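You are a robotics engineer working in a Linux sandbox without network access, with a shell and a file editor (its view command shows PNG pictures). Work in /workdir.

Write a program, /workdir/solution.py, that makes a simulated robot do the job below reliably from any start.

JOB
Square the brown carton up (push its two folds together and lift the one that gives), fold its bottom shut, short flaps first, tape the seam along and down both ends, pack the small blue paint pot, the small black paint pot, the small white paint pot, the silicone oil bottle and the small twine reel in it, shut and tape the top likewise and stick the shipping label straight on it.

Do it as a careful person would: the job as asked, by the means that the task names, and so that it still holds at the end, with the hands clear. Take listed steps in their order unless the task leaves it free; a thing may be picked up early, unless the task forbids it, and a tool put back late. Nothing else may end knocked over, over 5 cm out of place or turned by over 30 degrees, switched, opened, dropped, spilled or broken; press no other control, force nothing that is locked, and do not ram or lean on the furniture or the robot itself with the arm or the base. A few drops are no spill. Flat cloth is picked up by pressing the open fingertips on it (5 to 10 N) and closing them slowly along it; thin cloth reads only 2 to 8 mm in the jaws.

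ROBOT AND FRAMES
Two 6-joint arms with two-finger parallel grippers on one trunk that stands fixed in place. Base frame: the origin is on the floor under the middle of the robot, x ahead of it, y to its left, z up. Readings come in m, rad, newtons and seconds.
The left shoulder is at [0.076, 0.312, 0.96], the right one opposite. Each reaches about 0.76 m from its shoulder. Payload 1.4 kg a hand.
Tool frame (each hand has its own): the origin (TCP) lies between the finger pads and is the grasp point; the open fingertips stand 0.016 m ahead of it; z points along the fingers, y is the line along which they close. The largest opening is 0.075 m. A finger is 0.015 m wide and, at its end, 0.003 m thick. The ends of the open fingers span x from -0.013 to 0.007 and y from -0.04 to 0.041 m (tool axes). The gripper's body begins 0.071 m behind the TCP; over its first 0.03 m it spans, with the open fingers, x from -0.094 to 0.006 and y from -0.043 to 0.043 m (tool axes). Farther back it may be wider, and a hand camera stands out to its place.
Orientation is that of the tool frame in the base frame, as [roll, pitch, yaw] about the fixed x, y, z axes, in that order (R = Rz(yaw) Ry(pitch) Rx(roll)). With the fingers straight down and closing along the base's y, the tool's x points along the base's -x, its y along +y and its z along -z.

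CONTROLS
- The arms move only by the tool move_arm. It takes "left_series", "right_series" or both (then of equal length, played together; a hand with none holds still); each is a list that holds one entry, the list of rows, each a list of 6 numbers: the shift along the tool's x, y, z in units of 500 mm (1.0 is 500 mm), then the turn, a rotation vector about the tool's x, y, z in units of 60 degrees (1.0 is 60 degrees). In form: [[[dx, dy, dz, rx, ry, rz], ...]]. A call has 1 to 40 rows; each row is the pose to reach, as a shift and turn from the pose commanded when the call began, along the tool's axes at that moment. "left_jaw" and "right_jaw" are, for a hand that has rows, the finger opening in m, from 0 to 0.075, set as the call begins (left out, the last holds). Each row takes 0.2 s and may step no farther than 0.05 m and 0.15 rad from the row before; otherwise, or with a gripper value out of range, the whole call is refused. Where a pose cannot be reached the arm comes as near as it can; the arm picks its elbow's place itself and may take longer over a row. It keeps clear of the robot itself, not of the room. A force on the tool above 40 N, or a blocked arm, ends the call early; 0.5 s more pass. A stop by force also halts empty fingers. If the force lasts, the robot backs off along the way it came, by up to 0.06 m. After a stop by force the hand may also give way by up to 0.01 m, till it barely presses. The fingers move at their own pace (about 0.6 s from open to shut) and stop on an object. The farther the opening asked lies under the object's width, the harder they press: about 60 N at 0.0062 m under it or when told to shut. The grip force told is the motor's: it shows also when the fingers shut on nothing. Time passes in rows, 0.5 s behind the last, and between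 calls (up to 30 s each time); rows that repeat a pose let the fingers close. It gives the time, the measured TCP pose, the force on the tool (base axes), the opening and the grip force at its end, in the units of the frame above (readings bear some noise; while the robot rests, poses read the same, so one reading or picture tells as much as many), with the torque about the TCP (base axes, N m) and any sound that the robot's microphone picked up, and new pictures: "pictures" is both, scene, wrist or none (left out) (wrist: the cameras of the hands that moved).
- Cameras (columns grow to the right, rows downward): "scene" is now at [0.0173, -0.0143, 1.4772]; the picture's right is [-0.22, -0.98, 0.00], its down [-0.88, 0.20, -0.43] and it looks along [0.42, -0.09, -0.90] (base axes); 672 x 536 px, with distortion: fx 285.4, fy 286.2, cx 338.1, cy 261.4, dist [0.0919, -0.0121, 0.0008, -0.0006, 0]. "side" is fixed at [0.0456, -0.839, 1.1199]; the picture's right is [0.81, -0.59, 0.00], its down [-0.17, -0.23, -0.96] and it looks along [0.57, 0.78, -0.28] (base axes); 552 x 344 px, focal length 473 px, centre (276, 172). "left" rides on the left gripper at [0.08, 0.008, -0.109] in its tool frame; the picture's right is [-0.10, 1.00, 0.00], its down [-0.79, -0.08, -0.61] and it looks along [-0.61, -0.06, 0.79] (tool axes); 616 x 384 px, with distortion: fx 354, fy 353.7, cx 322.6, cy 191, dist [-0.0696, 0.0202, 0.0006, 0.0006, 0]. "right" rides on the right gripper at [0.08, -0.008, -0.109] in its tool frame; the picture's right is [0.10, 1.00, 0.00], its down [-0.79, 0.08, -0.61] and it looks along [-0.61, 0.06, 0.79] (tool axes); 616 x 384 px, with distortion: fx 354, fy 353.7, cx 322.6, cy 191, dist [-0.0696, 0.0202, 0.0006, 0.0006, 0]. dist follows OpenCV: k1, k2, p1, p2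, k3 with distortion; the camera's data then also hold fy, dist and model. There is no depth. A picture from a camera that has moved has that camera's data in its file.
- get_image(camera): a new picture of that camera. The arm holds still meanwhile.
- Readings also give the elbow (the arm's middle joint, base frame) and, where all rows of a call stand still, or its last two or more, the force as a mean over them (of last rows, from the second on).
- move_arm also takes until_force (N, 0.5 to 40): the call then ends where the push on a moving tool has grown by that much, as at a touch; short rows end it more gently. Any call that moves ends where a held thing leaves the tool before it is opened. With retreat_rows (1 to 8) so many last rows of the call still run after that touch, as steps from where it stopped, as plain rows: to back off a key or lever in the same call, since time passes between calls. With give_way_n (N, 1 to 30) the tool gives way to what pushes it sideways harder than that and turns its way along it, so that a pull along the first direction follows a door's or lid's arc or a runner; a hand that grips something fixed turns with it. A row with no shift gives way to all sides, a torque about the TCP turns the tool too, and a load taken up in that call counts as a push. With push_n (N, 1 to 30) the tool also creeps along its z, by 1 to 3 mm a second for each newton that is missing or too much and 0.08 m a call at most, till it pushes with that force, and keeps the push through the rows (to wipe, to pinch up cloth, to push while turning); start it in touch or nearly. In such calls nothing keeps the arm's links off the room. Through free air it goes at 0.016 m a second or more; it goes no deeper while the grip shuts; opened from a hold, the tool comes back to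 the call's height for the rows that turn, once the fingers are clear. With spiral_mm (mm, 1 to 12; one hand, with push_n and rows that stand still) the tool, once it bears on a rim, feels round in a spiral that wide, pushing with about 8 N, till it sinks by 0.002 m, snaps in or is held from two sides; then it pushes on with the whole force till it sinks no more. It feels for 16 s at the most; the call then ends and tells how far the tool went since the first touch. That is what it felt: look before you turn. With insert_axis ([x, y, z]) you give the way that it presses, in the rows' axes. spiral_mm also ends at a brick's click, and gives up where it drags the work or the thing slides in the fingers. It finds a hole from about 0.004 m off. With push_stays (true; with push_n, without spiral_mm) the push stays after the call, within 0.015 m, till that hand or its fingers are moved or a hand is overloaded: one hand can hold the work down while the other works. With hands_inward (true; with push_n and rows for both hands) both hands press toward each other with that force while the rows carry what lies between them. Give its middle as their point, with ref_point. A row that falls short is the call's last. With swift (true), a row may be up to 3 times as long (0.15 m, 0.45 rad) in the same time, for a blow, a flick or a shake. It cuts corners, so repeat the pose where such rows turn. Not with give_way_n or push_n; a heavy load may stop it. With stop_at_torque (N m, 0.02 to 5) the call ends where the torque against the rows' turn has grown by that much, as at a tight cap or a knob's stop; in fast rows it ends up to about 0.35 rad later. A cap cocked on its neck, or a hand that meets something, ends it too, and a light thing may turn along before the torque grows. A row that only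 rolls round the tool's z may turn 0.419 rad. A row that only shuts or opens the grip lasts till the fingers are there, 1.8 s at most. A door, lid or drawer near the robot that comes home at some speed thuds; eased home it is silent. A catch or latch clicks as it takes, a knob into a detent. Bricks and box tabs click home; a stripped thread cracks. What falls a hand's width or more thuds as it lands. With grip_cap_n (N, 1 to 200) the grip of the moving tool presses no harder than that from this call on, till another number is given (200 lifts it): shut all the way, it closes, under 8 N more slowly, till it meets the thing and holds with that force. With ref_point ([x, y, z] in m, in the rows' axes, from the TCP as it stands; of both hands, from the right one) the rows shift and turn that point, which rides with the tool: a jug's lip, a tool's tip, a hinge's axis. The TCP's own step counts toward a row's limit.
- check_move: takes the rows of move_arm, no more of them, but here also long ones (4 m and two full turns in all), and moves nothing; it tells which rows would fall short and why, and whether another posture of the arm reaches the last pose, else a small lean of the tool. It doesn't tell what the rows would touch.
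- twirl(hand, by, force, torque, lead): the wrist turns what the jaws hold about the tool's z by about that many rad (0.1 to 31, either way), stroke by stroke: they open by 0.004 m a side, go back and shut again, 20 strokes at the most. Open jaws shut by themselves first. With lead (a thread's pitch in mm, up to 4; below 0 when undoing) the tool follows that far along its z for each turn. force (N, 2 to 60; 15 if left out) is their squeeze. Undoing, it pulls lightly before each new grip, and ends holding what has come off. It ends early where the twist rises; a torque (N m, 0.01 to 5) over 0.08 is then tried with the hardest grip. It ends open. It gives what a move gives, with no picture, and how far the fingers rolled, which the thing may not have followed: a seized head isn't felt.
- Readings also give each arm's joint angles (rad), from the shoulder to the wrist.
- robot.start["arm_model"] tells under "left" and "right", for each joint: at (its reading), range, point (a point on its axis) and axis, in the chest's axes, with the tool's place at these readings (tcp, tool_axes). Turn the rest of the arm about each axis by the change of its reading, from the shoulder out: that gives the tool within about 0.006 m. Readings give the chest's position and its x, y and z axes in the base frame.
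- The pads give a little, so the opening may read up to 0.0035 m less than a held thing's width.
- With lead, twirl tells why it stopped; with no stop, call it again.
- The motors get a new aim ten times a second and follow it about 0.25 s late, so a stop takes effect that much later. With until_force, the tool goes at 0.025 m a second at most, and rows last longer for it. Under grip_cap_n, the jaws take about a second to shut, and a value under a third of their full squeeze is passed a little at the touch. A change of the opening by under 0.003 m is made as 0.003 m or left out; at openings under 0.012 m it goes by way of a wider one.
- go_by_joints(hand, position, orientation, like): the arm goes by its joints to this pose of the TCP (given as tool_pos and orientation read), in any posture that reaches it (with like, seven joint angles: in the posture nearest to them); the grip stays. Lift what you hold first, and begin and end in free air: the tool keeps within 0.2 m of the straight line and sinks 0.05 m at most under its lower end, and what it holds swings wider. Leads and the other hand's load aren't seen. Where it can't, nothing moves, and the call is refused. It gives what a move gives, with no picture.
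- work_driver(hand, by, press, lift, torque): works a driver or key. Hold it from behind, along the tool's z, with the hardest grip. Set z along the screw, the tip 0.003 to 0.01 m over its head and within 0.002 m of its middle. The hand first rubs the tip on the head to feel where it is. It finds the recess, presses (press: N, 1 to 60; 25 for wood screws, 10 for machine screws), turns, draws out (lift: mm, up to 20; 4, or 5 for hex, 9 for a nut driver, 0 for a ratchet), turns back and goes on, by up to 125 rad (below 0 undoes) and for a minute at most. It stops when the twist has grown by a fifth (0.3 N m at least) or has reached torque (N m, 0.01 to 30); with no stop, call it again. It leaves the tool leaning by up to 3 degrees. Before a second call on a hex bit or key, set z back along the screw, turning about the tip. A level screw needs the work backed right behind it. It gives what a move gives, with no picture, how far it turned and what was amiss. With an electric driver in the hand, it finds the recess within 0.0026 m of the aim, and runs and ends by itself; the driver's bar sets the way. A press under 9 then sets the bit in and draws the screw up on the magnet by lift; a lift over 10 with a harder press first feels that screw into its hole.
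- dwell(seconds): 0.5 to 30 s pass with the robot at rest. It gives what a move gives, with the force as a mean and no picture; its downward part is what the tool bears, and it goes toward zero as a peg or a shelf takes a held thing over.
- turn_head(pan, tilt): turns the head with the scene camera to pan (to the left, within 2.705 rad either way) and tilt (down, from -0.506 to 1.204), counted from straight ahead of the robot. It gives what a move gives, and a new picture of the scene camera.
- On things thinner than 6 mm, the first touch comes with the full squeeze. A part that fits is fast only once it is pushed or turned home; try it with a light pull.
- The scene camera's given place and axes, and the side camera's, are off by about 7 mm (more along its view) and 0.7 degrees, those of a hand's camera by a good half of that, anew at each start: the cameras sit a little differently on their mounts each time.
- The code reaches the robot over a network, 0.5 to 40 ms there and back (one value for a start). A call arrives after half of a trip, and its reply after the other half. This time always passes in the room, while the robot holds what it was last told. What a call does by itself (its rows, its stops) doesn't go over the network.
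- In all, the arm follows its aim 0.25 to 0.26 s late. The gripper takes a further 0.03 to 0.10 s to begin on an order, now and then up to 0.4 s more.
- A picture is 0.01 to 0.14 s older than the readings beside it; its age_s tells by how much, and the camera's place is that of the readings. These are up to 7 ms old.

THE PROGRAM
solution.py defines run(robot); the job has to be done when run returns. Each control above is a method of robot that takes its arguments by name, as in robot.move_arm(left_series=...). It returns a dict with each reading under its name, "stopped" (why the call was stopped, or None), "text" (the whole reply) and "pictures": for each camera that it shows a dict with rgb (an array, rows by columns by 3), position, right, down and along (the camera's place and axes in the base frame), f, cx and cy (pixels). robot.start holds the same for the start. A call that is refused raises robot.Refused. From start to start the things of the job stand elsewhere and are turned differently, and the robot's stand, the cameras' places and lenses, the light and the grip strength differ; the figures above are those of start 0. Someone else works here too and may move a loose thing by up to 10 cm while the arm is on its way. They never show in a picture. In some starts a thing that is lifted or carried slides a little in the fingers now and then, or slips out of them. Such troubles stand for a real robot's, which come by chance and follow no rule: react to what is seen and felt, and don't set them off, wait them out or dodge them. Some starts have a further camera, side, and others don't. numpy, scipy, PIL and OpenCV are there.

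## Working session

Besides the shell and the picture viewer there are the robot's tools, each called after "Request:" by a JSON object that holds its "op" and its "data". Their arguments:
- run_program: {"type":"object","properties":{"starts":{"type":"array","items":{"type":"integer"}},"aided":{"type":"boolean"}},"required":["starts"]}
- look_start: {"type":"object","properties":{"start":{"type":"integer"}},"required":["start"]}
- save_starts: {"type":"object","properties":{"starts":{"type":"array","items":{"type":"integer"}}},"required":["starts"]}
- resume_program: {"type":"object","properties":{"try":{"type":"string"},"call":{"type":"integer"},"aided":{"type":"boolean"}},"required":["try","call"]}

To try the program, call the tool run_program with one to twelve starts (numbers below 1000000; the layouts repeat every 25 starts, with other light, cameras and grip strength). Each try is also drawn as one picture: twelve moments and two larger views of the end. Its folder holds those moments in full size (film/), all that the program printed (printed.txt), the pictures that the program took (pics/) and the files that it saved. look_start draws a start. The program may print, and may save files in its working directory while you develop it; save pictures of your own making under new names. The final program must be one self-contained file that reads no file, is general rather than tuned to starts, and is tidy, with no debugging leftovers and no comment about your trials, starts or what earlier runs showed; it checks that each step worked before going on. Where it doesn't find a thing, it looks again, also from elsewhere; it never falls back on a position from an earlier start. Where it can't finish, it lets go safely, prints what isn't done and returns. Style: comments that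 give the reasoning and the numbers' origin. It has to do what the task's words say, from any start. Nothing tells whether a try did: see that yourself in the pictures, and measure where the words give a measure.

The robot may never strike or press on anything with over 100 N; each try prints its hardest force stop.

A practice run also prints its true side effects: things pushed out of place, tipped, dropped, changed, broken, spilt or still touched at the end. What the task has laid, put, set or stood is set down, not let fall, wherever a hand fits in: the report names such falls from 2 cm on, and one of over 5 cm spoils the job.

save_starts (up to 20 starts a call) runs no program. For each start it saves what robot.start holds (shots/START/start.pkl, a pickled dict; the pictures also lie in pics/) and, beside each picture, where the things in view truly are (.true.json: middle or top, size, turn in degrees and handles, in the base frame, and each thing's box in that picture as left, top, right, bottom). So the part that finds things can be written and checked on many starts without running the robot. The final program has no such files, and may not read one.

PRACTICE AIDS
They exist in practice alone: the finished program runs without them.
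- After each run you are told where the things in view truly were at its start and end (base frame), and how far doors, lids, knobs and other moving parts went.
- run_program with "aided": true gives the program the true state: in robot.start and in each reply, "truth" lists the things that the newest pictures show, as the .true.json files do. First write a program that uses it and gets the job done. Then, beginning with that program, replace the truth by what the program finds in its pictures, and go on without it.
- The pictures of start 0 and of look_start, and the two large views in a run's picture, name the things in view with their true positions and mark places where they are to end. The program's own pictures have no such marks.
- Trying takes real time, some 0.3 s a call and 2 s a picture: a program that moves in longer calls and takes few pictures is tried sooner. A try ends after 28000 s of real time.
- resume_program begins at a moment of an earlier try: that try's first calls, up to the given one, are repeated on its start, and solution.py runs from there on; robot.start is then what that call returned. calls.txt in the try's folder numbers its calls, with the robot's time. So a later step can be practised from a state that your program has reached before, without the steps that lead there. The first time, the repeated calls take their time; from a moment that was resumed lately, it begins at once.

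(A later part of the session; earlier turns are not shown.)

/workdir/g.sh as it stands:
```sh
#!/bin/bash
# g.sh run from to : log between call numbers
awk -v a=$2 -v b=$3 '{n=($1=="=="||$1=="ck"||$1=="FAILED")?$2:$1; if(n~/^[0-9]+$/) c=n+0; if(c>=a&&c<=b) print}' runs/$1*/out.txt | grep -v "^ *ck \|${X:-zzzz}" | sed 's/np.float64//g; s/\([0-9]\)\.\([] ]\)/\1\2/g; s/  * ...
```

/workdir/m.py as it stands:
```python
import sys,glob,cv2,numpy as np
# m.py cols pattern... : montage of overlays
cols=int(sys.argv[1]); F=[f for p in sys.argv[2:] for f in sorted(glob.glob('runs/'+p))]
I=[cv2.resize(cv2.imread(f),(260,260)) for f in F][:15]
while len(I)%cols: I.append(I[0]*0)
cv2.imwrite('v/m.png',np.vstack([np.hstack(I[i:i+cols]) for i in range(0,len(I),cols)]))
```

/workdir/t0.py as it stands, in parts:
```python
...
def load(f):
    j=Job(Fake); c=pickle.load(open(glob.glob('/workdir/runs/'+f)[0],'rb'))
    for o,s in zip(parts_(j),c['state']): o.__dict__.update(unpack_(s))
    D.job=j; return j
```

```bash
cd /workdir && grep -h "^(1 \|^(-1 \|heard [0-9]* [0-9]*$\|^   end\|covered" runs/105_start32/out.txt runs/105_start26/out.txt runs/105_start30/out.txt | sed 's/(-\?[01] -\?[0-9]* /(/g; s/ corner.*//; s/ laid.*//; s/  */ /g' | cut -c1-220; python3 m.py 4 '105_start32/o08[34]*' '105_start32/o09[23]*' 
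```

```text
(-124 -58) (-128 -60) (-128 -60) (-128 -57) (-127 -42r) (-127 -28) (-127 -17r) (-127 -12) (-126 -8) (-128 16) (-121 22) (-105 25) (-100 27) (-101 16r) (-101 19) 309
(-99 19) (-83 20r) (-64 20) (-49 20r) (-37 20) (-28 21r) (-12 21r) (-1 21) (13 22r) (22 22r) (40 22r) 322
 heard 10 1
 end 182 [-0.02 -0.107 0.12 ] [ 0.028 -0.107 0.172] [ 0.004 -0.107 0.146]
 covered 1.0
(-125 -59) (-128 -59) (-128 -60) (-128 -50r) (-128 -37) (-128 -26) (-128 -18r) (-127 -14) (-127 -8) (-124 -4) (-126 16) (-124 27) (-104 26) (-102 15r) (-102 18) 425
(-97 18) (-83 18r) (-67 18r) (-48 19r) (-38 19r) (-27 20) (-14 20r) (-1 20r) (14 20r) (25 21) (41 21r) 438
 heard 11 1
 end 160 [-0.02 -0.107 0.016] [ 0.08 -0.107 0.172] [ 0.004 -0.107 0.148]
 covered 0.95
 end 187 [-0.068 -0.107 0.052] [ 0.096 -0.107 0.164] [ 0.068 -0.107 0.076]
 end 180 [-0.016 -0.107 0. ] [ 0.028 -0.107 0.056] [ 0.006 -0.107 0.028]
(-126 -57) (-127 -58r) (-127 -58) (-127 -50) (-128 -38) (-127 -27) (-127 -18) (-127 -12) (-127 -7) (-123 -6) (-125 13) (-124 22) (-106 28) (-103 26) (-101 15) (-99 17) 815
(-95 18) (-81 18) (-65 18) (-49 18) (-38 19) heard 823 snap
(-26 19) (-13 19) (0 20) (13 20) (25 20) (40 20) 828
 heard 1 1
 end 180 [-0.02 -0.107 0.004] [ 0.024 -0.107 0.06 ] [ 0.002 -0.107 0.032]
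(-125 -58r) (-127 -57) (-127 -57) (-127 -50) heard 893 snap, rip
(-127 -40r) (-127 -29r) (-127 -18r) (-126 -13) (-126 -7) (-123 -6) (-124 14) (-124 24) (-105 28) (-99 28) (-97 16r) (-97 18) 904
(-92 18r) (-79 19) (-68 19r) (-54 19r) (-40 19) (-27 19r) (-14 20r) (-1 20r) (12 20) (27 20r) (41 21r) 917
 heard 13 2
 end 311 [-0.02 -0.107 0.004] [ 0.028 -0.107 0.096] [ 0.004 -0.107 0.052]
 covered 0.95
(-126 -55) (-128 -56r) (-128 -55) (-129 -52) heard 985 snap, rip
(-128 -42r) (-128 -29r) (-128 -17r) (-128 -12) (-127 -6) (-125 -6) (-126 13) (-124 23) (-105 28) (-104 15r) (-104 17) 995
(-103 18) (-74 18r) (-68 18r) (-53 18) (-39 19r) (-25 19r) (-17 19) (0 20r) (12 20r) (26 20r) (37 21r) 1008
 heard 13 2
 end 289 [-0.02 -0.107 0. ] [ 0.024 -0.107 0.096] [ 0. -0.107 0.048]
 covered 1.0
(-122 -64) (-125 -63) (-125 -63) (-125 -44r) (-125 -35) (-125 -28) (-125 -19) (-124 -13r) (-124 -7) (-121 -1) (-122 13) (-121 23) (-100 27) (-103 16r) (-104 18) 316
(-103 18) (-70 19r) (-63 19r) (-47 19r) (-36 19) (-24 20r) (-12 20r) (-1 20) (12 20r) (26 20r) (37 20) 329
 heard 10 1
 end 182 [-0.024 -0.107 0.12 ] [ 0.024 -0.107 0.172] [ 0. -0.107 0.146]
 covered 1.0
(-123 -66) (-126 -65) (-127 -63) (-127 -45r) (-127 -35) (-127 -28) (-127 -21) (-126 -14r) (-126 -7) (-123 2) (-124 11) (-123 26) (-104 32) (-105 16r) (-106 18) 406
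(-104 19) (-72 19r) (-66 19) (-47 19r) (-41 19) (-26 20r) (-13 20r) (-2 20r) (14 20r) (24 20) (40 20) 419
 heard 9 1
 end 182 [-0.076 -0.107 0.056] [ 0.024 -0.107 0.172] [ 0. -0.107 0.146]
 covered 1.0
 end 178 [-0.024 -0.107 0. ] [ 0.024 -0.107 0.056] [ 0.002 -0.107 0.028]
(-122 -57) (-125 -58) (-125 -58) (-125 -53) (-124 -40r) (-123 -26r) (-123 -17) (-123 -12r) (-122 -5) (-123 13) (-119 25) (-100 31) (-97 17r) (-98 19) 351
(-91 19) (-78 20r) (-64 20r) (-47 19r) (-40 19) (-23 19r) (-11 19r) (1 19) (13 20r) (27 20r) (38 20r) 364
 heard 12 1
 end 162 [-0.08 -0.107 0.084] [ 0.02 -0.107 0.172] [-0.004 -0.107 0.148]
 covered 1.0
(-119 -56) (-122 -58) (-122 -57) (-122 -52) (-121 -41r) (-120 -27r) (-120 -15r) (-119 -12) (-118 -8) (-117 12) (-116 23) (-98 26) (-92 26) (-91 15r) (-92 17) 442
(-88 17) (-75 18r) (-58 18r) (-40 17r) (-30 17r) (-17 17r) (-5 17) (13 17r) (27 17r) (38 17r) 454
 heard 12 1
 end 167 [-0.08 -0.107 0.056] [ 0.02 -0.107 0.172] [ 0. -0.107 0.148]
 covered 0.99
 end 167 [-0.08 -0.107 0.068] [ 0.02 -0.107 0.172] [ 0. -0.107 0.148]
 end 164 [-0.08 -0.107 0.076] [ 0.02 -0.107 0.172] [ 0. -0.107 0.148]
 end 161 [-0.08 -0.107 0.068] [ 0.02 -0.107 0.172] [ 0. -0.107 0.148]
 end 164 [-0.08 -0.107 0.064] [ 0.02 -0.107 0.172] [-0.004 -0.107 0.148]
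 end 161 [-0.08 -0.107 0.068] [ 0.024 -0.107 0.172] [ 0. -0.107 0.148]
 end 171 [-0.028 -0.107 0.12 ] [ 0.02 -0.107 0.172] [-0.004 -0.107 0.148]
 end 179 [-0.08 -0.107 0.064] [ 0.024 -0.107 0.172] [ 0. -0.107 0.144]
```

View /workdir/v/m.png

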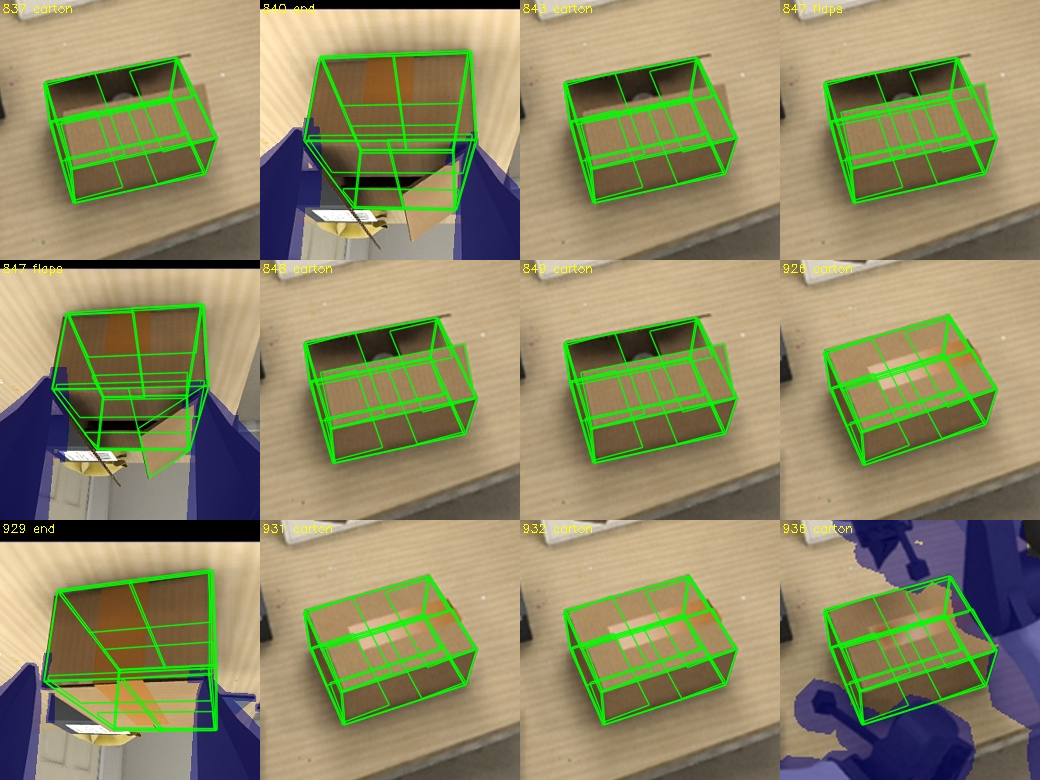

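```bash
cd /workdir && grep -H "^(1 \|heard [0-9]* [0-9]*$\|^== .*tape" runs/08[5-9]*/out.txt runs/09[0-4]*/out.txt | sed 's/runs.//; s/_start0.out.txt//; s/(-\?[01] -\?[0-9]* /(/g; s/ corner.*//; s/ laid.*//; s/  */ /g' | grep -A3 "top seam" | cut -c1-200 | head -30; ls runs/105_start32/pics | sed -n '1,3p'; ls runs/105_start32/pics | wc -l; ls runs/105_start32/pics | grep right.png | tr '\n' ' '
```

```text
088:== 835 t1173 (513s) tape the first half of the top seam
089:== 835 t1173 (0s) tape the first half of the top seam
090:== 835 t1173 (0s) tape the first half of the top seam
091:== 835 t1173 (0s) tape the first half of the top seam
093:== 835 t1173 (0s) tape the first half of the top seam
093:(-126 -55) (-125 -55r) (-125 -55) heard 891 snap, rip
093:(-124 -53r) (-123 -41r) DEV 893 right 59mm 13deg [ 0.04 -0.03 -0.03 -0.05 -0.12 0.15] 3 
093:(-123 -26) DEV 894 right 58mm 13deg [ 0.04 -0.03 -0.04 -0.05 -0.12 0.15] 2 
--
094:== 967 t1395 (69s) tape the second half of the top seam
094:(-126 -53r) (-126 -53) (-127 -55) (-126 -53) heard 999 snap, rip
094:(-125 -42r) (-125 -27r) (-125 -16r) (-125 -12) (-123 -10) (-124 12) (-121 24) (-108 31) (-105 15r) (-105 17) 1009
094: heard 13 2
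000_left.json
000_left.png
000_right.json
438
000_right.png 028_right.png 031_right.png 033_right.png 035_right.png 038_right.png 040_right.png 043_right.png 051_right.png 1004_right.png 1046_right.png 1091_right.png 304_right.png 315_right.png 359_right.png 396_right.png 409_right.png 422_right.png 433_right.png 476_right.png 494_right.png 521_right.png 529_right.png 558_right.png 601_right.png 630_right.png 659_right.png 812_right.png 823_right.png 866_right.png 873_right.png 901_right.png 912_right.png 955_right.png 993_right.png 
```

```bash
cd /workdir && ls v/ | grep -i card | head; ls *.md notes* 2>/dev/null; python3 -c "
import cv2,numpy as np
ims=[cv2.imread(f'runs/105_start32/pics/{n}_right.png') for n in ('873',)]
cv2.imwrite('v/m.png',ims[0])
"; sed -n '800,806p' runs/105_start32/calls.txt; ls runs/105_start32/
```

```text
800 1272.7 s move_arm
801 1274.2 s move_arm
802 1275.0 s move_arm
803 1276.1 s move_arm
804 1277.0 s move_arm
805 1277.9 s move_arm
806 1278.9 s move_arm
calls.txt
ck0037.pkl
ck0055.pkl
ck0101.pkl
ck0118.pkl
ck0163.pkl
ck0208.pkl
ck0253.pkl
ck0335.pkl
ck0358.pkl
ck0384.pkl
ck0451.pkl
ck0495.pkl
ck0525.pkl
ck0550.pkl
ck0597.pkl
ck0626.pkl
ck0651.pkl
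ck0694.pkl
ck0749.pkl
ck0769.pkl
ck0847.pkl
ck0930.pkl
ck0954.pkl
ck1021.pkl
ck1059.pkl
ck1061.pkl
film
film.png
o0004_001.jpg
o0037_002.jpg
o0037_003.jpg
o0037_004.jpg
o0037_005.jpg
o0037_006.jpg
o0037_007.jpg
o0037_008.jpg
o0039_009.jpg
o0041_010.jpg
o0055_011.jpg
o0056_012.jpg
o0057_013.jpg
o0059_014.jpg
o0066_015.jpg
o0067_016.jpg
o0069_017.jpg
o0076_018.jpg
o0077_019.jpg
o0080_020.jpg
o0101_021.jpg
o0101_022.jpg
o0102_023.jpg
o0104_024.jpg
o0118_025.jpg
o0118_026.jpg
o0119_027.jpg
o0120_028.jpg
o0122_029.jpg
o0134_030.jpg
o0136_031.jpg
o0163_032.jpg
o0164_033.jpg
o0165_034.jpg
o0167_035.jpg
o0177_036.jpg
o0179_037.jpg
o0208_038.jpg
o0209_039.jpg
o0210_040.jpg
o0212_041.jpg
o0218_042.jpg
o0230_043.jpg
o0240_044.jpg
o0253_045.jpg
o0254_046.jpg
o0255_047.jpg
o0258_048.jpg
o0265_049.jpg
o0266_050.jpg
o0268_051.jpg
o0277_052.jpg
o0278_053.jpg
o0280_054.jpg
o0291_055.jpg
o0291_056.jpg
o0331_057.jpg
o0334_058.jpg
o0336_059.jpg
o0337_060.jpg
o0340_061.jpg
o0347_062.jpg
o0348_063.jpg
o0351_064.jpg
o0358_065.jpg
o0359_066.jpg
o0360_067.jpg
o0362_068.jpg
o0367_069.jpg
o0368_070.jpg
o0370_071.jpg
o0380_072.jpg
o0384_073.jpg
o0384_074.jpg
o0385_075.jpg
o0386_076.jpg
o0388_077.jpg
o0393_078.jpg
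o0394_079.jpg
o0396_080.jpg
o0407_081.jpg
o0407_082.jpg
o0447_083.jpg
o0450_084.jpg
o0452_085.jpg
o0453_086.jpg
o0456_087.jpg
o0465_088.jpg
o0468_089.jpg
o0469_090.jpg
o0471_091.jpg
o0486_092.jpg
o0487_093.jpg
o0488_094.jpg
o0490_095.jpg
o0492_096.jpg
o0495_097.jpg
o0497_098.jpg
o0498_099.jpg
o0498_100.jpg
o0498_101.jpg
o0498_102.jpg
o0498_103.jpg
o0499_104.jpg
o0502_105.jpg
o0515_106.jpg
o0526_107.jpg
o0527_108.jpg
o0527_109.jpg
o0527_110.jpg
o0527_111.jpg
o0528_112.jpg
o0531_113.jpg
o0540_114.jpg
o0551_115.jpg
o0552_116.jpg
o0552_117.jpg
o0552_118.jpg
o0554_119.jpg
o0556_120.jpg
o0571_121.jpg
o0574_122.jpg
o0587_123.jpg
o0598_124.jpg
o0599_125.jpg
o0599_126.jpg
o0600_127.jpg
o0603_128.jpg
o0616_129.jpg
o0627_130.jpg
o0628_131.jpg
o0629_132.jpg
o0632_133.jpg
o0641_134.jpg
o0652_135.jpg
o0653_136.jpg
o0655_137.jpg
o0665_138.jpg
o0667_139.jpg
o0694_140.jpg
o0695_141.jpg
o0696_142.jpg
o0698_143.jpg
o0708_144.jpg
o0710_145.jpg
o0718_146.jpg
o0726_147.jpg
o0737_148.jpg
o0749_149.jpg
o0750_150.jpg
o0751_151.jpg
o0753_152.jpg
o0769_153.jpg
o0770_154.jpg
o0771_155.jpg
o0773_156.jpg
o0782_157.jpg
o0783_158.jpg
o0785_159.jpg
o0796_160.jpg
o0796_161.jpg
o0837_162.jpg
o0840_163.jpg
o0843_164.jpg
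o0847_165.jpg
o0847_166.jpg
o0848_167.jpg
o0849_168.jpg
o0852_169.jpg
o0859_170.jpg
o0860_171.jpg
o0862_172.jpg
o0871_173.jpg
o0872_174.jpg
o0874_175.jpg
o0885_176.jpg
o0885_177.jpg
o0926_178.jpg
o0929_179.jpg
o0931_180.jpg
o0932_181.jpg
o0936_182.jpg
o0943_183.jpg
o0944_184.jpg
o0947_185.jpg
o0954_186.jpg
o0955_187.jpg
o0956_188.jpg
o0958_189.jpg
o0963_190.jpg
o0964_191.jpg
o0966_192.jpg
o0977_193.jpg
o0977_194.jpg
o1017_195.jpg
o1020_196.jpg
o1022_197.jpg
o1023_198.jpg
o1025_199.jpg
o1034_200.jpg
o1036_201.jpg
o1060_202.jpg
o1061_203.jpg
o1062_204.jpg
o1064_205.jpg
o1078_206.jpg
out.txt
pics
printed.txt
see0101_021.pkl
see0118_025.pkl
see0487_093.pkl
see0488_094.pkl
see0490_095.pkl
see0492_096.pkl
solution.py
```

```bash
cd /workdir && python3 - <<'EOF'
import cv2,glob,json,numpy as np
# find the wrist pictures in which the white card at the back is largest
best=[]
for f in glob.glob('runs/10[05]_*/pics/*_left.png')+glob.glob('runs/10[05]_*/pics/*_right.png')+glob.glob('runs/00*/pics/*_right.png')+glob.glob('runs/00*/pics/*_left.png'):
    j=f[:-3]+'json'
    try: d=json.load(open(j))
    except Exception: continue
    p=np.array(d.get('position',[0,0,0])); a=np.array(d.get('along',[0,0,-1])); c=np.array([0.8,-0.2,0.87])-p
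    if c@a/np.linalg.norm(c)>0.9: best.append((np.linalg.norm(c),f))
best.sort(); print(best[:6])
if best:
    im=cv2.imread(best[0][1]); cv2.imwrite('v/m.png',cv2.resize(im,None,fx=1.6,fy=1.6,interpolation=cv2.INTER_CUBIC))
EOF
```

```text
[(np.float64(0.31337150476710557), 'runs/003_start6/pics/008_right.png'), (np.float64(0.42319623107962584), 'runs/003_start6/pics/006_right.png'), (np.float64(0.5251505403215349), 'runs/100_start26/pics/033_right.png'), (np.float64(0.5254070136570314), 'runs/105_start26/pics/032_right.png'), (np.float64(0.5292578199705698), 'runs/105_start27/pics/039_right.png'), (np.float64(0.5524963891284721), 'runs/105_start32/pics/038_right.png')]
```

View /workdir/v/m.png

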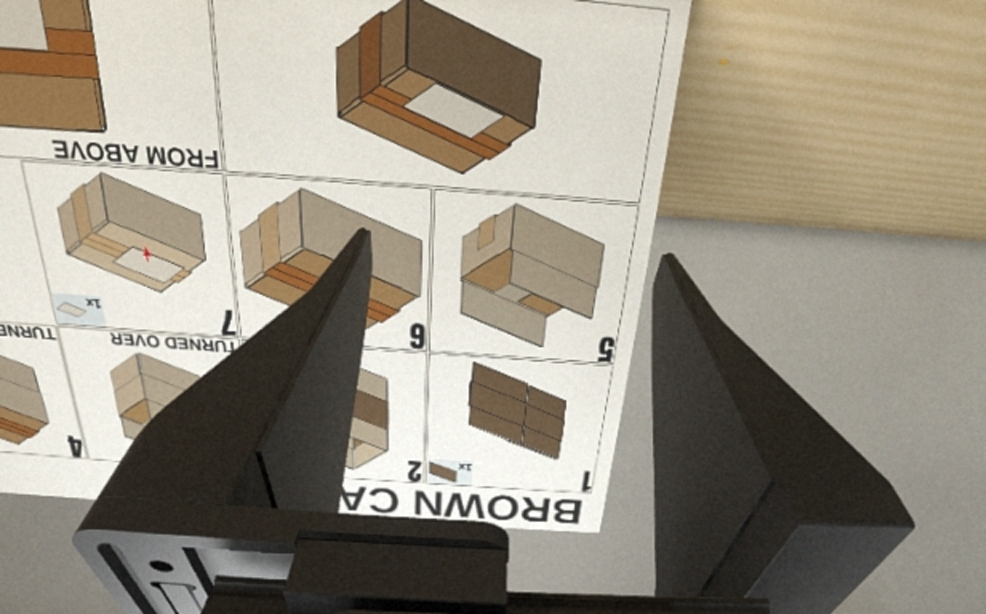

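```bash
cd /workdir && W=170 ./g.sh 105_start26 550 600; echo; W=200 ./g.sh 105_start30 467 490
```

```text
== 550 t938 (959s) pack the oil bottle
 551 C [0.435 -0.225] -1 [93 3 -1 -3 -0] 1.00 0.85 0.6 e 
 552 see oil bottle [0.485 0.117] 0 0.97 0.62 1.9 e [-3 -10] 0 
 552 see twine reel [0.464 0.203] 0 0.72 0.74 1.1 e [-6 -12] 0 
 relay [0.414 0.105 0.746] 126 [15] [(-0.02), (0.0)]
 554 see oil bottle [0.486 0.117] 0 0.97 0.64 2.0 e [-2 -10] 0 
 556 UNSURE oil bottle [0.485 0.126] 1 0.47 0.64 2.1 e [-3 -1] 0 
 557 see oil bottle [0.486 0.117] 0 0.92 0.52 2.2 e [-2 -10] 0 
 grasp left [0.658 0.035]
 563 grip l [6 -2 59] o19 F[-1 1 1]
 572 see oil bottle [0.411 0.103] 0 0.94 0.67 1.6 e [-3 -10] 0 
 575 see oil bottle [0.411 0.107] -1 1.00 0.82 0.5 e [-3 -6] 0 
 grasp right [0.148 0.042]
Could not pack the oil bottle: the fingers missed the oil bottle.
FAILED 585 ['<lambda>:2276', 'pack:2050', 'take_item:1998']
 596 C [0.435 -0.225] -1 [93 3 -1 -3 -0] 1.00 0.85 0.6 e 
 flaps [12 6 0 0] fb=90 lb=90 lw=88

== 467 t759 (780s) turn the carton over
 468 C [0.466 -0.222] -1 [89 90 90 88 90] 0.97 0.81 0.5 e 
 flip (np.int64(-65), 10, -60) (np.int64(60), 20, 90) [0.161 0.015] [0.116 0.039]
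 469 C [0.466 -0.222] -1 [88 90 90 86 90] 0.97 0.81 0.5 e 
 472 C [0.466 -0.222] 0 [89 90 90 86 90] 0.95 0.75 0.5 e [-6 -3] bb=90 lb=97 rb=98 lw=88
 476 flip 0 l [-21 113 108] o0 F[-2 8 -1] r [-19 -113 107] o0 F[-1 -8 -0]
 477 flip 1 l [14 110 113] o0 F[-1 8 -0] r [19 -115 115] o0 F[-2 -7 1]
 481 C [0.411 -0.226] 4 [88 90 90 90 90] 0.97 0.82 0.5 e 
 end 167 [-0.08 -0.107 0.068] [0.02 -0.107 0.172] [0 -0.107 0.148]
Could not turn the carton over: the carton has not come upright.
FAILED 484 ['turn_over:2263']
 487 C [0.411 -0.226] 4 [89 90 90 90 90] 0.97 0.81 0.5 e 
 end 164 [-0.08 -0.107 0.076] [0.02 -0.107 0.172] [0 -0.107 0.148]
```

```bash
cd /workdir && W=190 X="tip \|^(" ./g.sh 105_start27 37 372
```

```text
 37 see tape gun [0.441 -0.702] -2 1.00 0.84 1.3 e 
 37 see label [0.627 -0.082] 1 0.61 0.59 1.2 e [-9 -14 0] -1 
 37 see blue paint pot [0.485 0.069] 0 1.00 0.79 1.8 e [-15 -14] 0 
 37 see black paint pot [0.48 -0.007] 0 1.00 0.76 1.8 e [-16 -12] 0 
 37 see white paint pot [0.481 -0.086] -1 1.00 0.89 1.8 e [-11 -13] 0 
 37 see oil bottle [0.411 0.043] 0 0.93 0.60 1.7 e [-7 -11] 0 
 37 see twine reel [0.402 -0.047] 0 1.00 0.80 1.0 e [-12 -11] 0 
== 37 t82 (99s) make room
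 39 see tape gun [0.44 -0.702] -2 1.00 0.84 1.3 e 
 41 UNSURE tape gun [0.441 -0.704] -1 0.50 0.63 0.7 e [-22 -12 0] -1 
 42 see tape gun [0.44 -0.702] -2 1.00 0.82 1.4 e [-23 -10 0] -2 
 56 see tape gun [0.3 -0.767] 10 0.99 0.85 1.3 e 
 rest [0.3 -0.77] 10 flat [0.43 -0.33] -20 ((-60, 42, 90), array([0.162, 0.015])) ((53, 45, 90), array([0.663, 0.015])) home [0.46 -0.276]
== 56 t118 (134s) square the carton up
 57 C [0.479 -0.299] -1 [2] 1.00 0.95 0.6 e [-17 -13] -1 
 58 C [0.479 -0.299] -1 [2] 1.00 0.95 0.6 e [-17 -13] -1 
 60 C [0.479 -0.299] -2 [2] 1.00 0.68 0.6 e [-17 -13] -2 lw=2
 67 C [0.439 -0.348] -26 [2] 0.96 0.93 0.6 e [-17 -12] 0 
 68 C [0.439 -0.348] -27 [2] 0.95 0.93 0.6 e [-17 -12] -1 
 70 C [0.439 -0.348] -27 [2] 0.97 0.63 0.7 e [-17 -12] -1 lw=2
 77 C [0.434 -0.343] -26 [2] 0.98 0.94 0.6 e [-17 -12] -1 
 leans (-45, 42, 90) -0.05 [0.318 0.023] 62 45 90 [0.558 0.026]
 78 C [0.434 -0.342] -26 [2] 0.98 0.94 0.6 e [-17 -11] -1 
 81 C [0.435 -0.343] -26 [2] 0.98 0.88 0.6 e [-16 -12] -1 lw=2
 85 F4 a0 l [-2 104 7] o0 F[4 2 3] r [-6 -261 -9] o8 F[-2 -6 -1]
 DEV 86 left 101mm 16deg [0.1 0.02 -0.01 -0.05 -0.2 -0.02] 7 
 86 F12 a0 l [-2 107 5] o0 F[4 15 3] r [-6 -264 -9] o7 F[-6 -12 -0]
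 DEV 87 left 102mm 17deg [0.1 0.02 -0.01 -0.05 -0.2 -0.02] 4 
 87 F12 a12 l [-2 107 5] o0 F[3 14 4] r [-5 -260 32] o7 F[-6 -12 1]
 88 F6 a20 l [-1 106 7] o0 F[3 6 4] r [-3 -255 50] o8 F[-4 -8 -0]
 89 F2 a40 l [2 110 7] o0 F[2 2 4] r [4 -237 97] o8 F[-2 -5 1]
 92 85 l [13 138 5] o0 F[2 6 3] r [14 -131 154] o8 F[-5 -11 9]
 95 90 l [-11 96 1] o0 F[-0 1 2] r [2 -79 146] o75 F[-0 -2 1]
 96 top l [-11 96 1] o0 F[-0 1 4] r [-18 -88 114] o75 F[-1 -0 0]
 99 over r [-4 5 83] o75 F[-2 -1 0]
 100 off r [-3 -89 208] o75 F[0 0 -1]
 102 UNSURE carton [0.436 -0.341] -28 [80] 0.16 0.41 3.2 e [-88 -138] 2 
 102 UNSURE carton [0.404 -0.23] 3 [78] 0.15 0.57 3.1 e [-120 -27] 33 
 103 UNSURE carton [0.405 -0.231] 4 [78] 0.15 0.56 3.1 e [-119 -28] 34 
 105 UNSURE carton [0.406 -0.235] 6 [80] 0.14 0.56 3.0 e [-118 -32] 36 
 107 UNSURE carton [0.403 -0.223] 5 [80] 0.14 0.56 3.6 e [-121 -20] 35 
Could not square the carton up: the carton is not to be seen.
FAILED 107 ['square_up:1661', 'locate_lying:1228', 'track:1209', 'find:1198']
 111 C [0.51 -0.216] -31 [2] 0.98 0.94 0.7 e [-14 -13] -1 
 upright 0.64 1.43
 112 C [0.51 -0.215] -32 [2] 0.98 0.94 0.6 e [-14 -12] -2 
 113 C [0.51 -0.215] -32 [2] 0.98 0.94 0.6 e [-14 -12] -2 
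 115 C [0.511 -0.215] -32 [2] 0.97 0.76 0.7 e [-13 -12] -2 lw=2
 122 C [0.424 -0.318] -11 [2] 0.97 0.94 0.7 e [-14 -12] -1 
 123 C [0.423 -0.318] -11 [2] 0.97 0.94 0.7 e [-15 -12] -1 
 125 C [0.423 -0.318] -11 [2] 0.97 0.65 0.8 e [-15 -12] -1 fb=1 lw=2
 132 C [0.446 -0.343] -21 [2] 0.98 0.93 0.7 e [-17 -12] -1 
 133 C [0.447 -0.343] -21 [2] 0.98 0.94 0.7 e [-16 -12] -1 
 135 C [0.447 -0.343] -21 [2] 1.00 0.65 0.8 e [-16 -12] -1 fb=1 lb=-1 lw=2
 142 C [0.43 -0.335] -20 [2] 0.98 0.94 0.7 e [-16 -12] -1 
 leans (-60, 42, 90) -0.02 [0.172 0.02] 44 45 90 [0.672 0.023]
 143 C [0.43 -0.335] -20 [2] 0.99 0.94 0.7 e [-16 -12] -1 
 146 C [0.43 -0.335] -20 [2] 1.00 0.90 0.7 e [-16 -12] -1 lb=-1 lw=2
 150 F4 a0 l [-6 103 1] o0 F[0 4 4] r [-1 -272 7] o7 F[-4 -5 4]
 151 F12 a0 l [-7 107 -0] o0 F[4 12 3] r [0 -274 5] o7 F[-5 -13 2]
 152 F12 a12 l [-6 107 -1] o0 F[3 14 3] r [4 -269 35] o7 F[-4 -13 2]
 153 F6 a20 l [-3 109 0] o0 F[1 9 3] r [4 -259 54] o7 F[-3 -8 -0]
 154 F2 a40 l [0 113 1] o0 F[-1 6 3] r [10 -241 103] o7 F[-1 -7 1]
 157 85 l [-0 113 1] o0 F[2 6 3] r [13 -128 153] o8 F[-2 -5 9]
 160 90 l [-0 113 1] o0 F[-1 6 4] r [1 -86 145] o75 F[2 -5 1]
 161 top l [-0 113 1] o0 F[-1 5 3] r [-8 -94 122] o75 F[1 -2 4]
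 164 over r [-12 -1 102] o75 F[-5 -4 11]
 165 off r [-1 -93 207] o75 F[-1 0 -1]
 167 UNSURE carton [0.431 -0.336] -19 [80] 0.00 0.29 9.7 e [-90 -61] -10 
 167 C [0.505 -0.285] -10 [82] 0.94 0.88 0.8 e [-16 -10] -1 
== 167 t313 (333s) stand it up
 tilt 54 [0.12 0.026]
 168 C [0.505 -0.285] -10 [82] 0.95 0.89 0.8 e [-16 -10] -1 
 170 C [0.504 -0.285] -10 [82] 0.92 0.64 1.1 e [-17 -10] -1 lb=1 rb=1 bt=-1 lw=83
 180 up r [167 -5 218] o20 F[-2 0 -2]
 182 out r [166 -5 282] o60 F[-2 1 -1]
 184 C [0.481 -0.268] 3 [80 1 -1 -4 1] 0.95 0.90 0.9 e 
== 184 t341 (357s) fold the bottom flaps
 185 C [0.482 -0.268] 3 [80 2 -1 -4 1] 0.95 0.90 0.9 e 
 way 1 (-10, 90, (0.01)) [0.439 0.02]
 186 C [0.482 -0.268] 3 [80 2 -0 -4 1] 0.95 0.90 0.9 e 
 188 C [0.482 -0.268] 3 [80 2 -0 -4 1] 0.99 0.68 0.9 e [-15 -12] bb=-6 lb=1 rb=1 lt=1 lw=80
 193 bent 24.3 r [-11 67 211] o3 F[2 2 4]
 lost 194 ['right'] 
 199 left r [-13 62 313] o69 F[-3 0 -2]
 200 C [0.477 -0.283] 1 [84 0 22 -4 0] 0.98 0.74 0.9 e [-16 -11] bb=-6 fb=-1 lb=20 rb=1 lw=84
 202 C [0.477 -0.283] 1 [84 0 22 -4 0] 1.00 0.63 0.9 e [-16 -11] bb=-6 fb=-1 lb=20 rb=1 ft=1 lw=84
 210 56 r [-35 97 242] o74 F[-1 0 7]
 219 128 r [-36 98 143] o75 F[-1 -1 2]
 lost 223 ['right'] 
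 lost 226 ['right'] 
 228 pinched 2.8 r [-31 104 138] o11 F[1 1 2]
 231 out r [-34 104 272] o60 F[-2 -0 -2]
 233 C [0.476 -0.276] -1 [86 1 95 -5 0] 0.95 0.91 0.8 e 
 234 C [0.476 -0.276] -1 [86 1 95 -6 0] 0.95 0.91 0.8 e 
 way 3 (20, -90, (-0.02)) [0.347 0.021]
 235 C [0.476 -0.276] -1 [86 1 95 -5 0] 0.95 0.91 0.8 e 
 237 C [0.476 -0.276] -2 [86 1 95 -6 0] 0.97 0.78 0.8 e [-17 -11] bb=-6 fb=-1 lb=134 rb=1 lw=86
 lost 242 ['right'] 
 lost 243 ['left'] 
 lost 246 ['right'] 
 lost 248 ['right'] 
 lost 250 ['right'] 
 252 bent 4.8 r [-6 -63 213] o5 F[-2 -1 6]
 lost 253 ['right'] 
 258 left r [-11 -59 314] o69 F[-2 -2 -1]
 259 C [0.481 -0.274] -3 [87 1 95 -6 22] 0.99 0.74 0.9 e [-17 -11] bb=-6 fb=-1 lb=98 rb=24 lw=88
 261 C [0.48 -0.274] -3 [87 1 95 -6 23] 0.96 0.91 0.7 e [-18 -10] bb=-6 fb=-1 lb=98 rb=24 lw=88
 269 56 r [-33 -95 239] o75 F[-0 -1 4]
 278 128 r [-32 -98 142] o75 F[-2 2 3]
 lost 283 ['right'] 
 285 pinched 2.9 r [-32 -103 139] o11 F[0 -1 3]
 288 out r [-33 -101 276] o60 F[-2 0 -1]
 290 C [0.477 -0.283] 2 [87 -0 95 -6 95] 0.96 0.90 0.8 e 
 291 C [0.477 -0.283] 2 [87 -1 95 -6 95] 0.96 0.91 0.8 e 
 way 2 (45, 90, -0.08) [0.146 0.145]
 292 C [0.477 -0.283] 2 [87 -1 95 -6 95] 0.96 0.91 0.8 e 
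 294 C [0.477 -0.283] 2 [87 -0 95 -6 95] 0.97 0.91 0.7 e [-17 -10] bb=-6 fb=-1 lb=97 rb=98 lw=88
 299 bent 29.5 r [41 -68 240] o5 F[-2 0 7]
 300 C [0.472 -0.276] -1 [87 -0 95 45 95] 0.77 0.81 0.8 e [-17 -11] bb=32 fb=-1 lb=97 rb=96 lw=88
 310 half l [-38 38 239] o0 F[-4 0 5] r [48 -74 235] o5 F[0 1 6]
 311 C [0.478 -0.279] -3 [88 30 95 45 95] 0.82 0.62 1.3 e [-20 -12] bb=38 fb=33 lb=97 rb=96 lw=90
 318 down l [-24 43 186] o0 F[-3 2 6] r [45 -71 231] o5 F[-1 0 6]
 321 C [0.486 -0.282] -4 [89 50 95 45 95] 1.00 0.91 0.7 e [-15 -12] bb=42 fb=47 lb=97 rb=96 lw=89
 lost 324 ['right'] 
 327 far r [31 -76 189] o5 F[0 -2 11]
 lost 328 ['right'] 
 334 left r [13 -72 289] o30 F[0 0 -1]
 336 C [0.478 -0.284] -4 [87 50 95 40 95] 1.00 0.94 0.8 e 
== 336 t517 (531s) tape the first half of the bottom seam
 337 C [0.478 -0.284] -4 [87 50 95 40 95] 1.00 0.94 0.8 e 
 338 C [0.478 -0.284] -4 [87 49 95 40 95] 1.00 0.94 0.8 e 
 340 C [0.478 -0.284] -4 [87 49 95 40 95] 1.00 0.86 0.8 e [-17 -11] bb=42 fb=47 lb=97 rb=96 lw=88
 348 held l [-1 59 194] o44 F[2 -1 10]
 349 C [0.478 -0.284] -4 [88 90 90 90 90] 1.00 0.78 0.8 e [-16 -11] bb=87 fb=90 lb=97 rb=96 lw=88
 350 see tape gun [0.3 -0.766] 10 0.99 0.85 1.2 e 
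 352 see tape gun [0.302 -0.771] 10 0.92 0.86 0.3 e [-22 -13 0] -1 
 droop [0 0 0] [(0.18), (0.21), (0.24), (0.27), (0.3), (0.31), (0.33), (0.29), (0.22), (0.15), (0.1), (0.07), (0.04)]
 363 held [-0 0 3] [0.1 0.8 -0.1] 0.51 roller moved [-1 0 0] ('e', array([-9., -8., -8]), array([-15., -8., -8]))
FAILED 369 ['tape_half:1932', 'climb:1494']
```

```bash
cd /workdir && W=150 X=" C \[\|flaps" ./g.sh 105_start26 586 700 | head -40; python3 m.py 6 '105_start26/o05[5-9]*' '105_start26/o06[0-3]*'; cat runs/105_start26/printed.txt | head
```

```text
 596 C [0.435 -0.225] -1 [93 3 -1 -3 -0] 1.00 0.85 0.6 e 
 601 C [0.435 -0.225] -1 [93 12 1 -3 -0] 1.00 0.85 0.6 e 
 602 UNSURE oil bottle [0.411 0.107] 0 0.00 -0.06 10.0 e [-59 21] 90 
 602 UNSURE oil bottle [0.434 0.072] 0 0.44 0.54 2.0 e [-36 -14] 90 
 603 UNSURE oil bottle [0.434 0.072] 0 0.47 0.54 2.0 e [-36 -14] 90 
 605 see oil bottle [0.44 0.076] 0 0.59 0.57 2.2 e [-30 -10] 90 
 605 see twine reel [0.464 0.203] 0 0.72 0.73 1.1 e [-6 -12] 0 
 607 UNSURE oil bottle [0.435 0.073] 0 0.52 0.53 2.1 e [-35 -13] 90 
 607 UNSURE oil bottle [0.435 0.075] 0 0.55 0.52 2.2 e [-35 -11] 90 
 608 UNSURE oil bottle [0.435 0.072] 0 0.50 0.54 2.0 e [-35 -14] 90 
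 610 see oil bottle [0.44 0.076] 0 0.56 0.59 2.1 e [-30 -10] 90 
 613 UNSURE oil bottle [0.444 0.08] 0 0.11 -0.02 3.8 e [-26 -6] 90 
 615 UNSURE oil bottle [0.557 -0.064] 0 0.00 0.14 10.0 e [87 -150] 90 
 618 UNSURE oil bottle [0.435 0.073] 0 0.48 0.54 2.0 e [-35 -13] 90 
 620 see oil bottle [0.44 0.075] 0 0.58 0.57 2.0 e [-30 -11] 90 
 grasp right [0.314 0.064]
Could not pack the oil bottle: the fingers missed the oil bottle.
FAILED 628 ['<lambda>:2276', 'pack:2050', 'take_item:1998']
 636 C [0.435 -0.225] -1 [93 12 -1 -3 -0] 1.00 0.85 0.6 e 
 641 C [0.435 -0.225] -1 [93 6 0 -3 -0] 1.00 0.85 0.6 e 
 642 see oil bottle [0.435 0.073] 0 0.56 0.52 2.2 e [-35 -13] 90 
 642 see twine reel [0.464 0.203] 0 0.72 0.74 1.1 e [-6 -12] 0 
 643 UNSURE oil bottle [0.435 0.072] 0 0.52 0.53 2.0 e [-35 -14] 90 
 643 UNSURE oil bottle [0.435 0.072] 0 0.50 0.54 2.0 e [-35 -14] 90 
 645 UNSURE oil bottle [0.435 0.072] 0 0.53 0.53 2.0 e [-35 -14] 90 
 647 see oil bottle [0.44 0.075] 0 0.61 0.59 2.0 e [-30 -11] 90 
 650 UNSURE oil bottle [0.439 0.074] 0 0.06 0.03 7.5 e [-31 -12] 90 
 652 UNSURE oil bottle [0.551 -0.065] 0 0.00 0.16 10.0 e [81 -151] 90 
 655 UNSURE oil bottle [0.434 0.073] 0 0.50 0.56 2.0 e [-36 -13] 90 
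 657 see oil bottle [0.44 0.076] 0 0.58 0.58 2.1 e [-30 -10] 90 
 grasp right [0.305 0.063]
Could not pack the oil bottle: the fingers missed the oil bottle.
FAILED 665 ['<lambda>:2276', 'pack:2050', 'take_item:1998']
 673 C [0.435 -0.224] -2 [93 6 1 -3 -1] 1.00 0.85 0.6 e 
 678 C [0.435 -0.225] -2 [93 6 2 -3 -1] 1.00 0.85 0.6 e 
 679 UNSURE oil bottle [0.435 0.075] 0 0.53 0.55 2.1 e [-35 -11] 90 
 679 see oil bottle [0.434 0.075] 0 0.58 0.56 2.1 e [-36 -11] 90 
 679 see twine reel [0.464 0.203] 0 0.72 0.74 1.1 e [-6 -12] 0 
 680 UNSURE oil bottle [0.434 0.074] 0 0.55 0.55 2.1 e [-36 -12] 90 
 680 UNSURE oil bottle [0.434 0.074] 0 0.55 0.55 2.1 e [-36 -12] 90 
```

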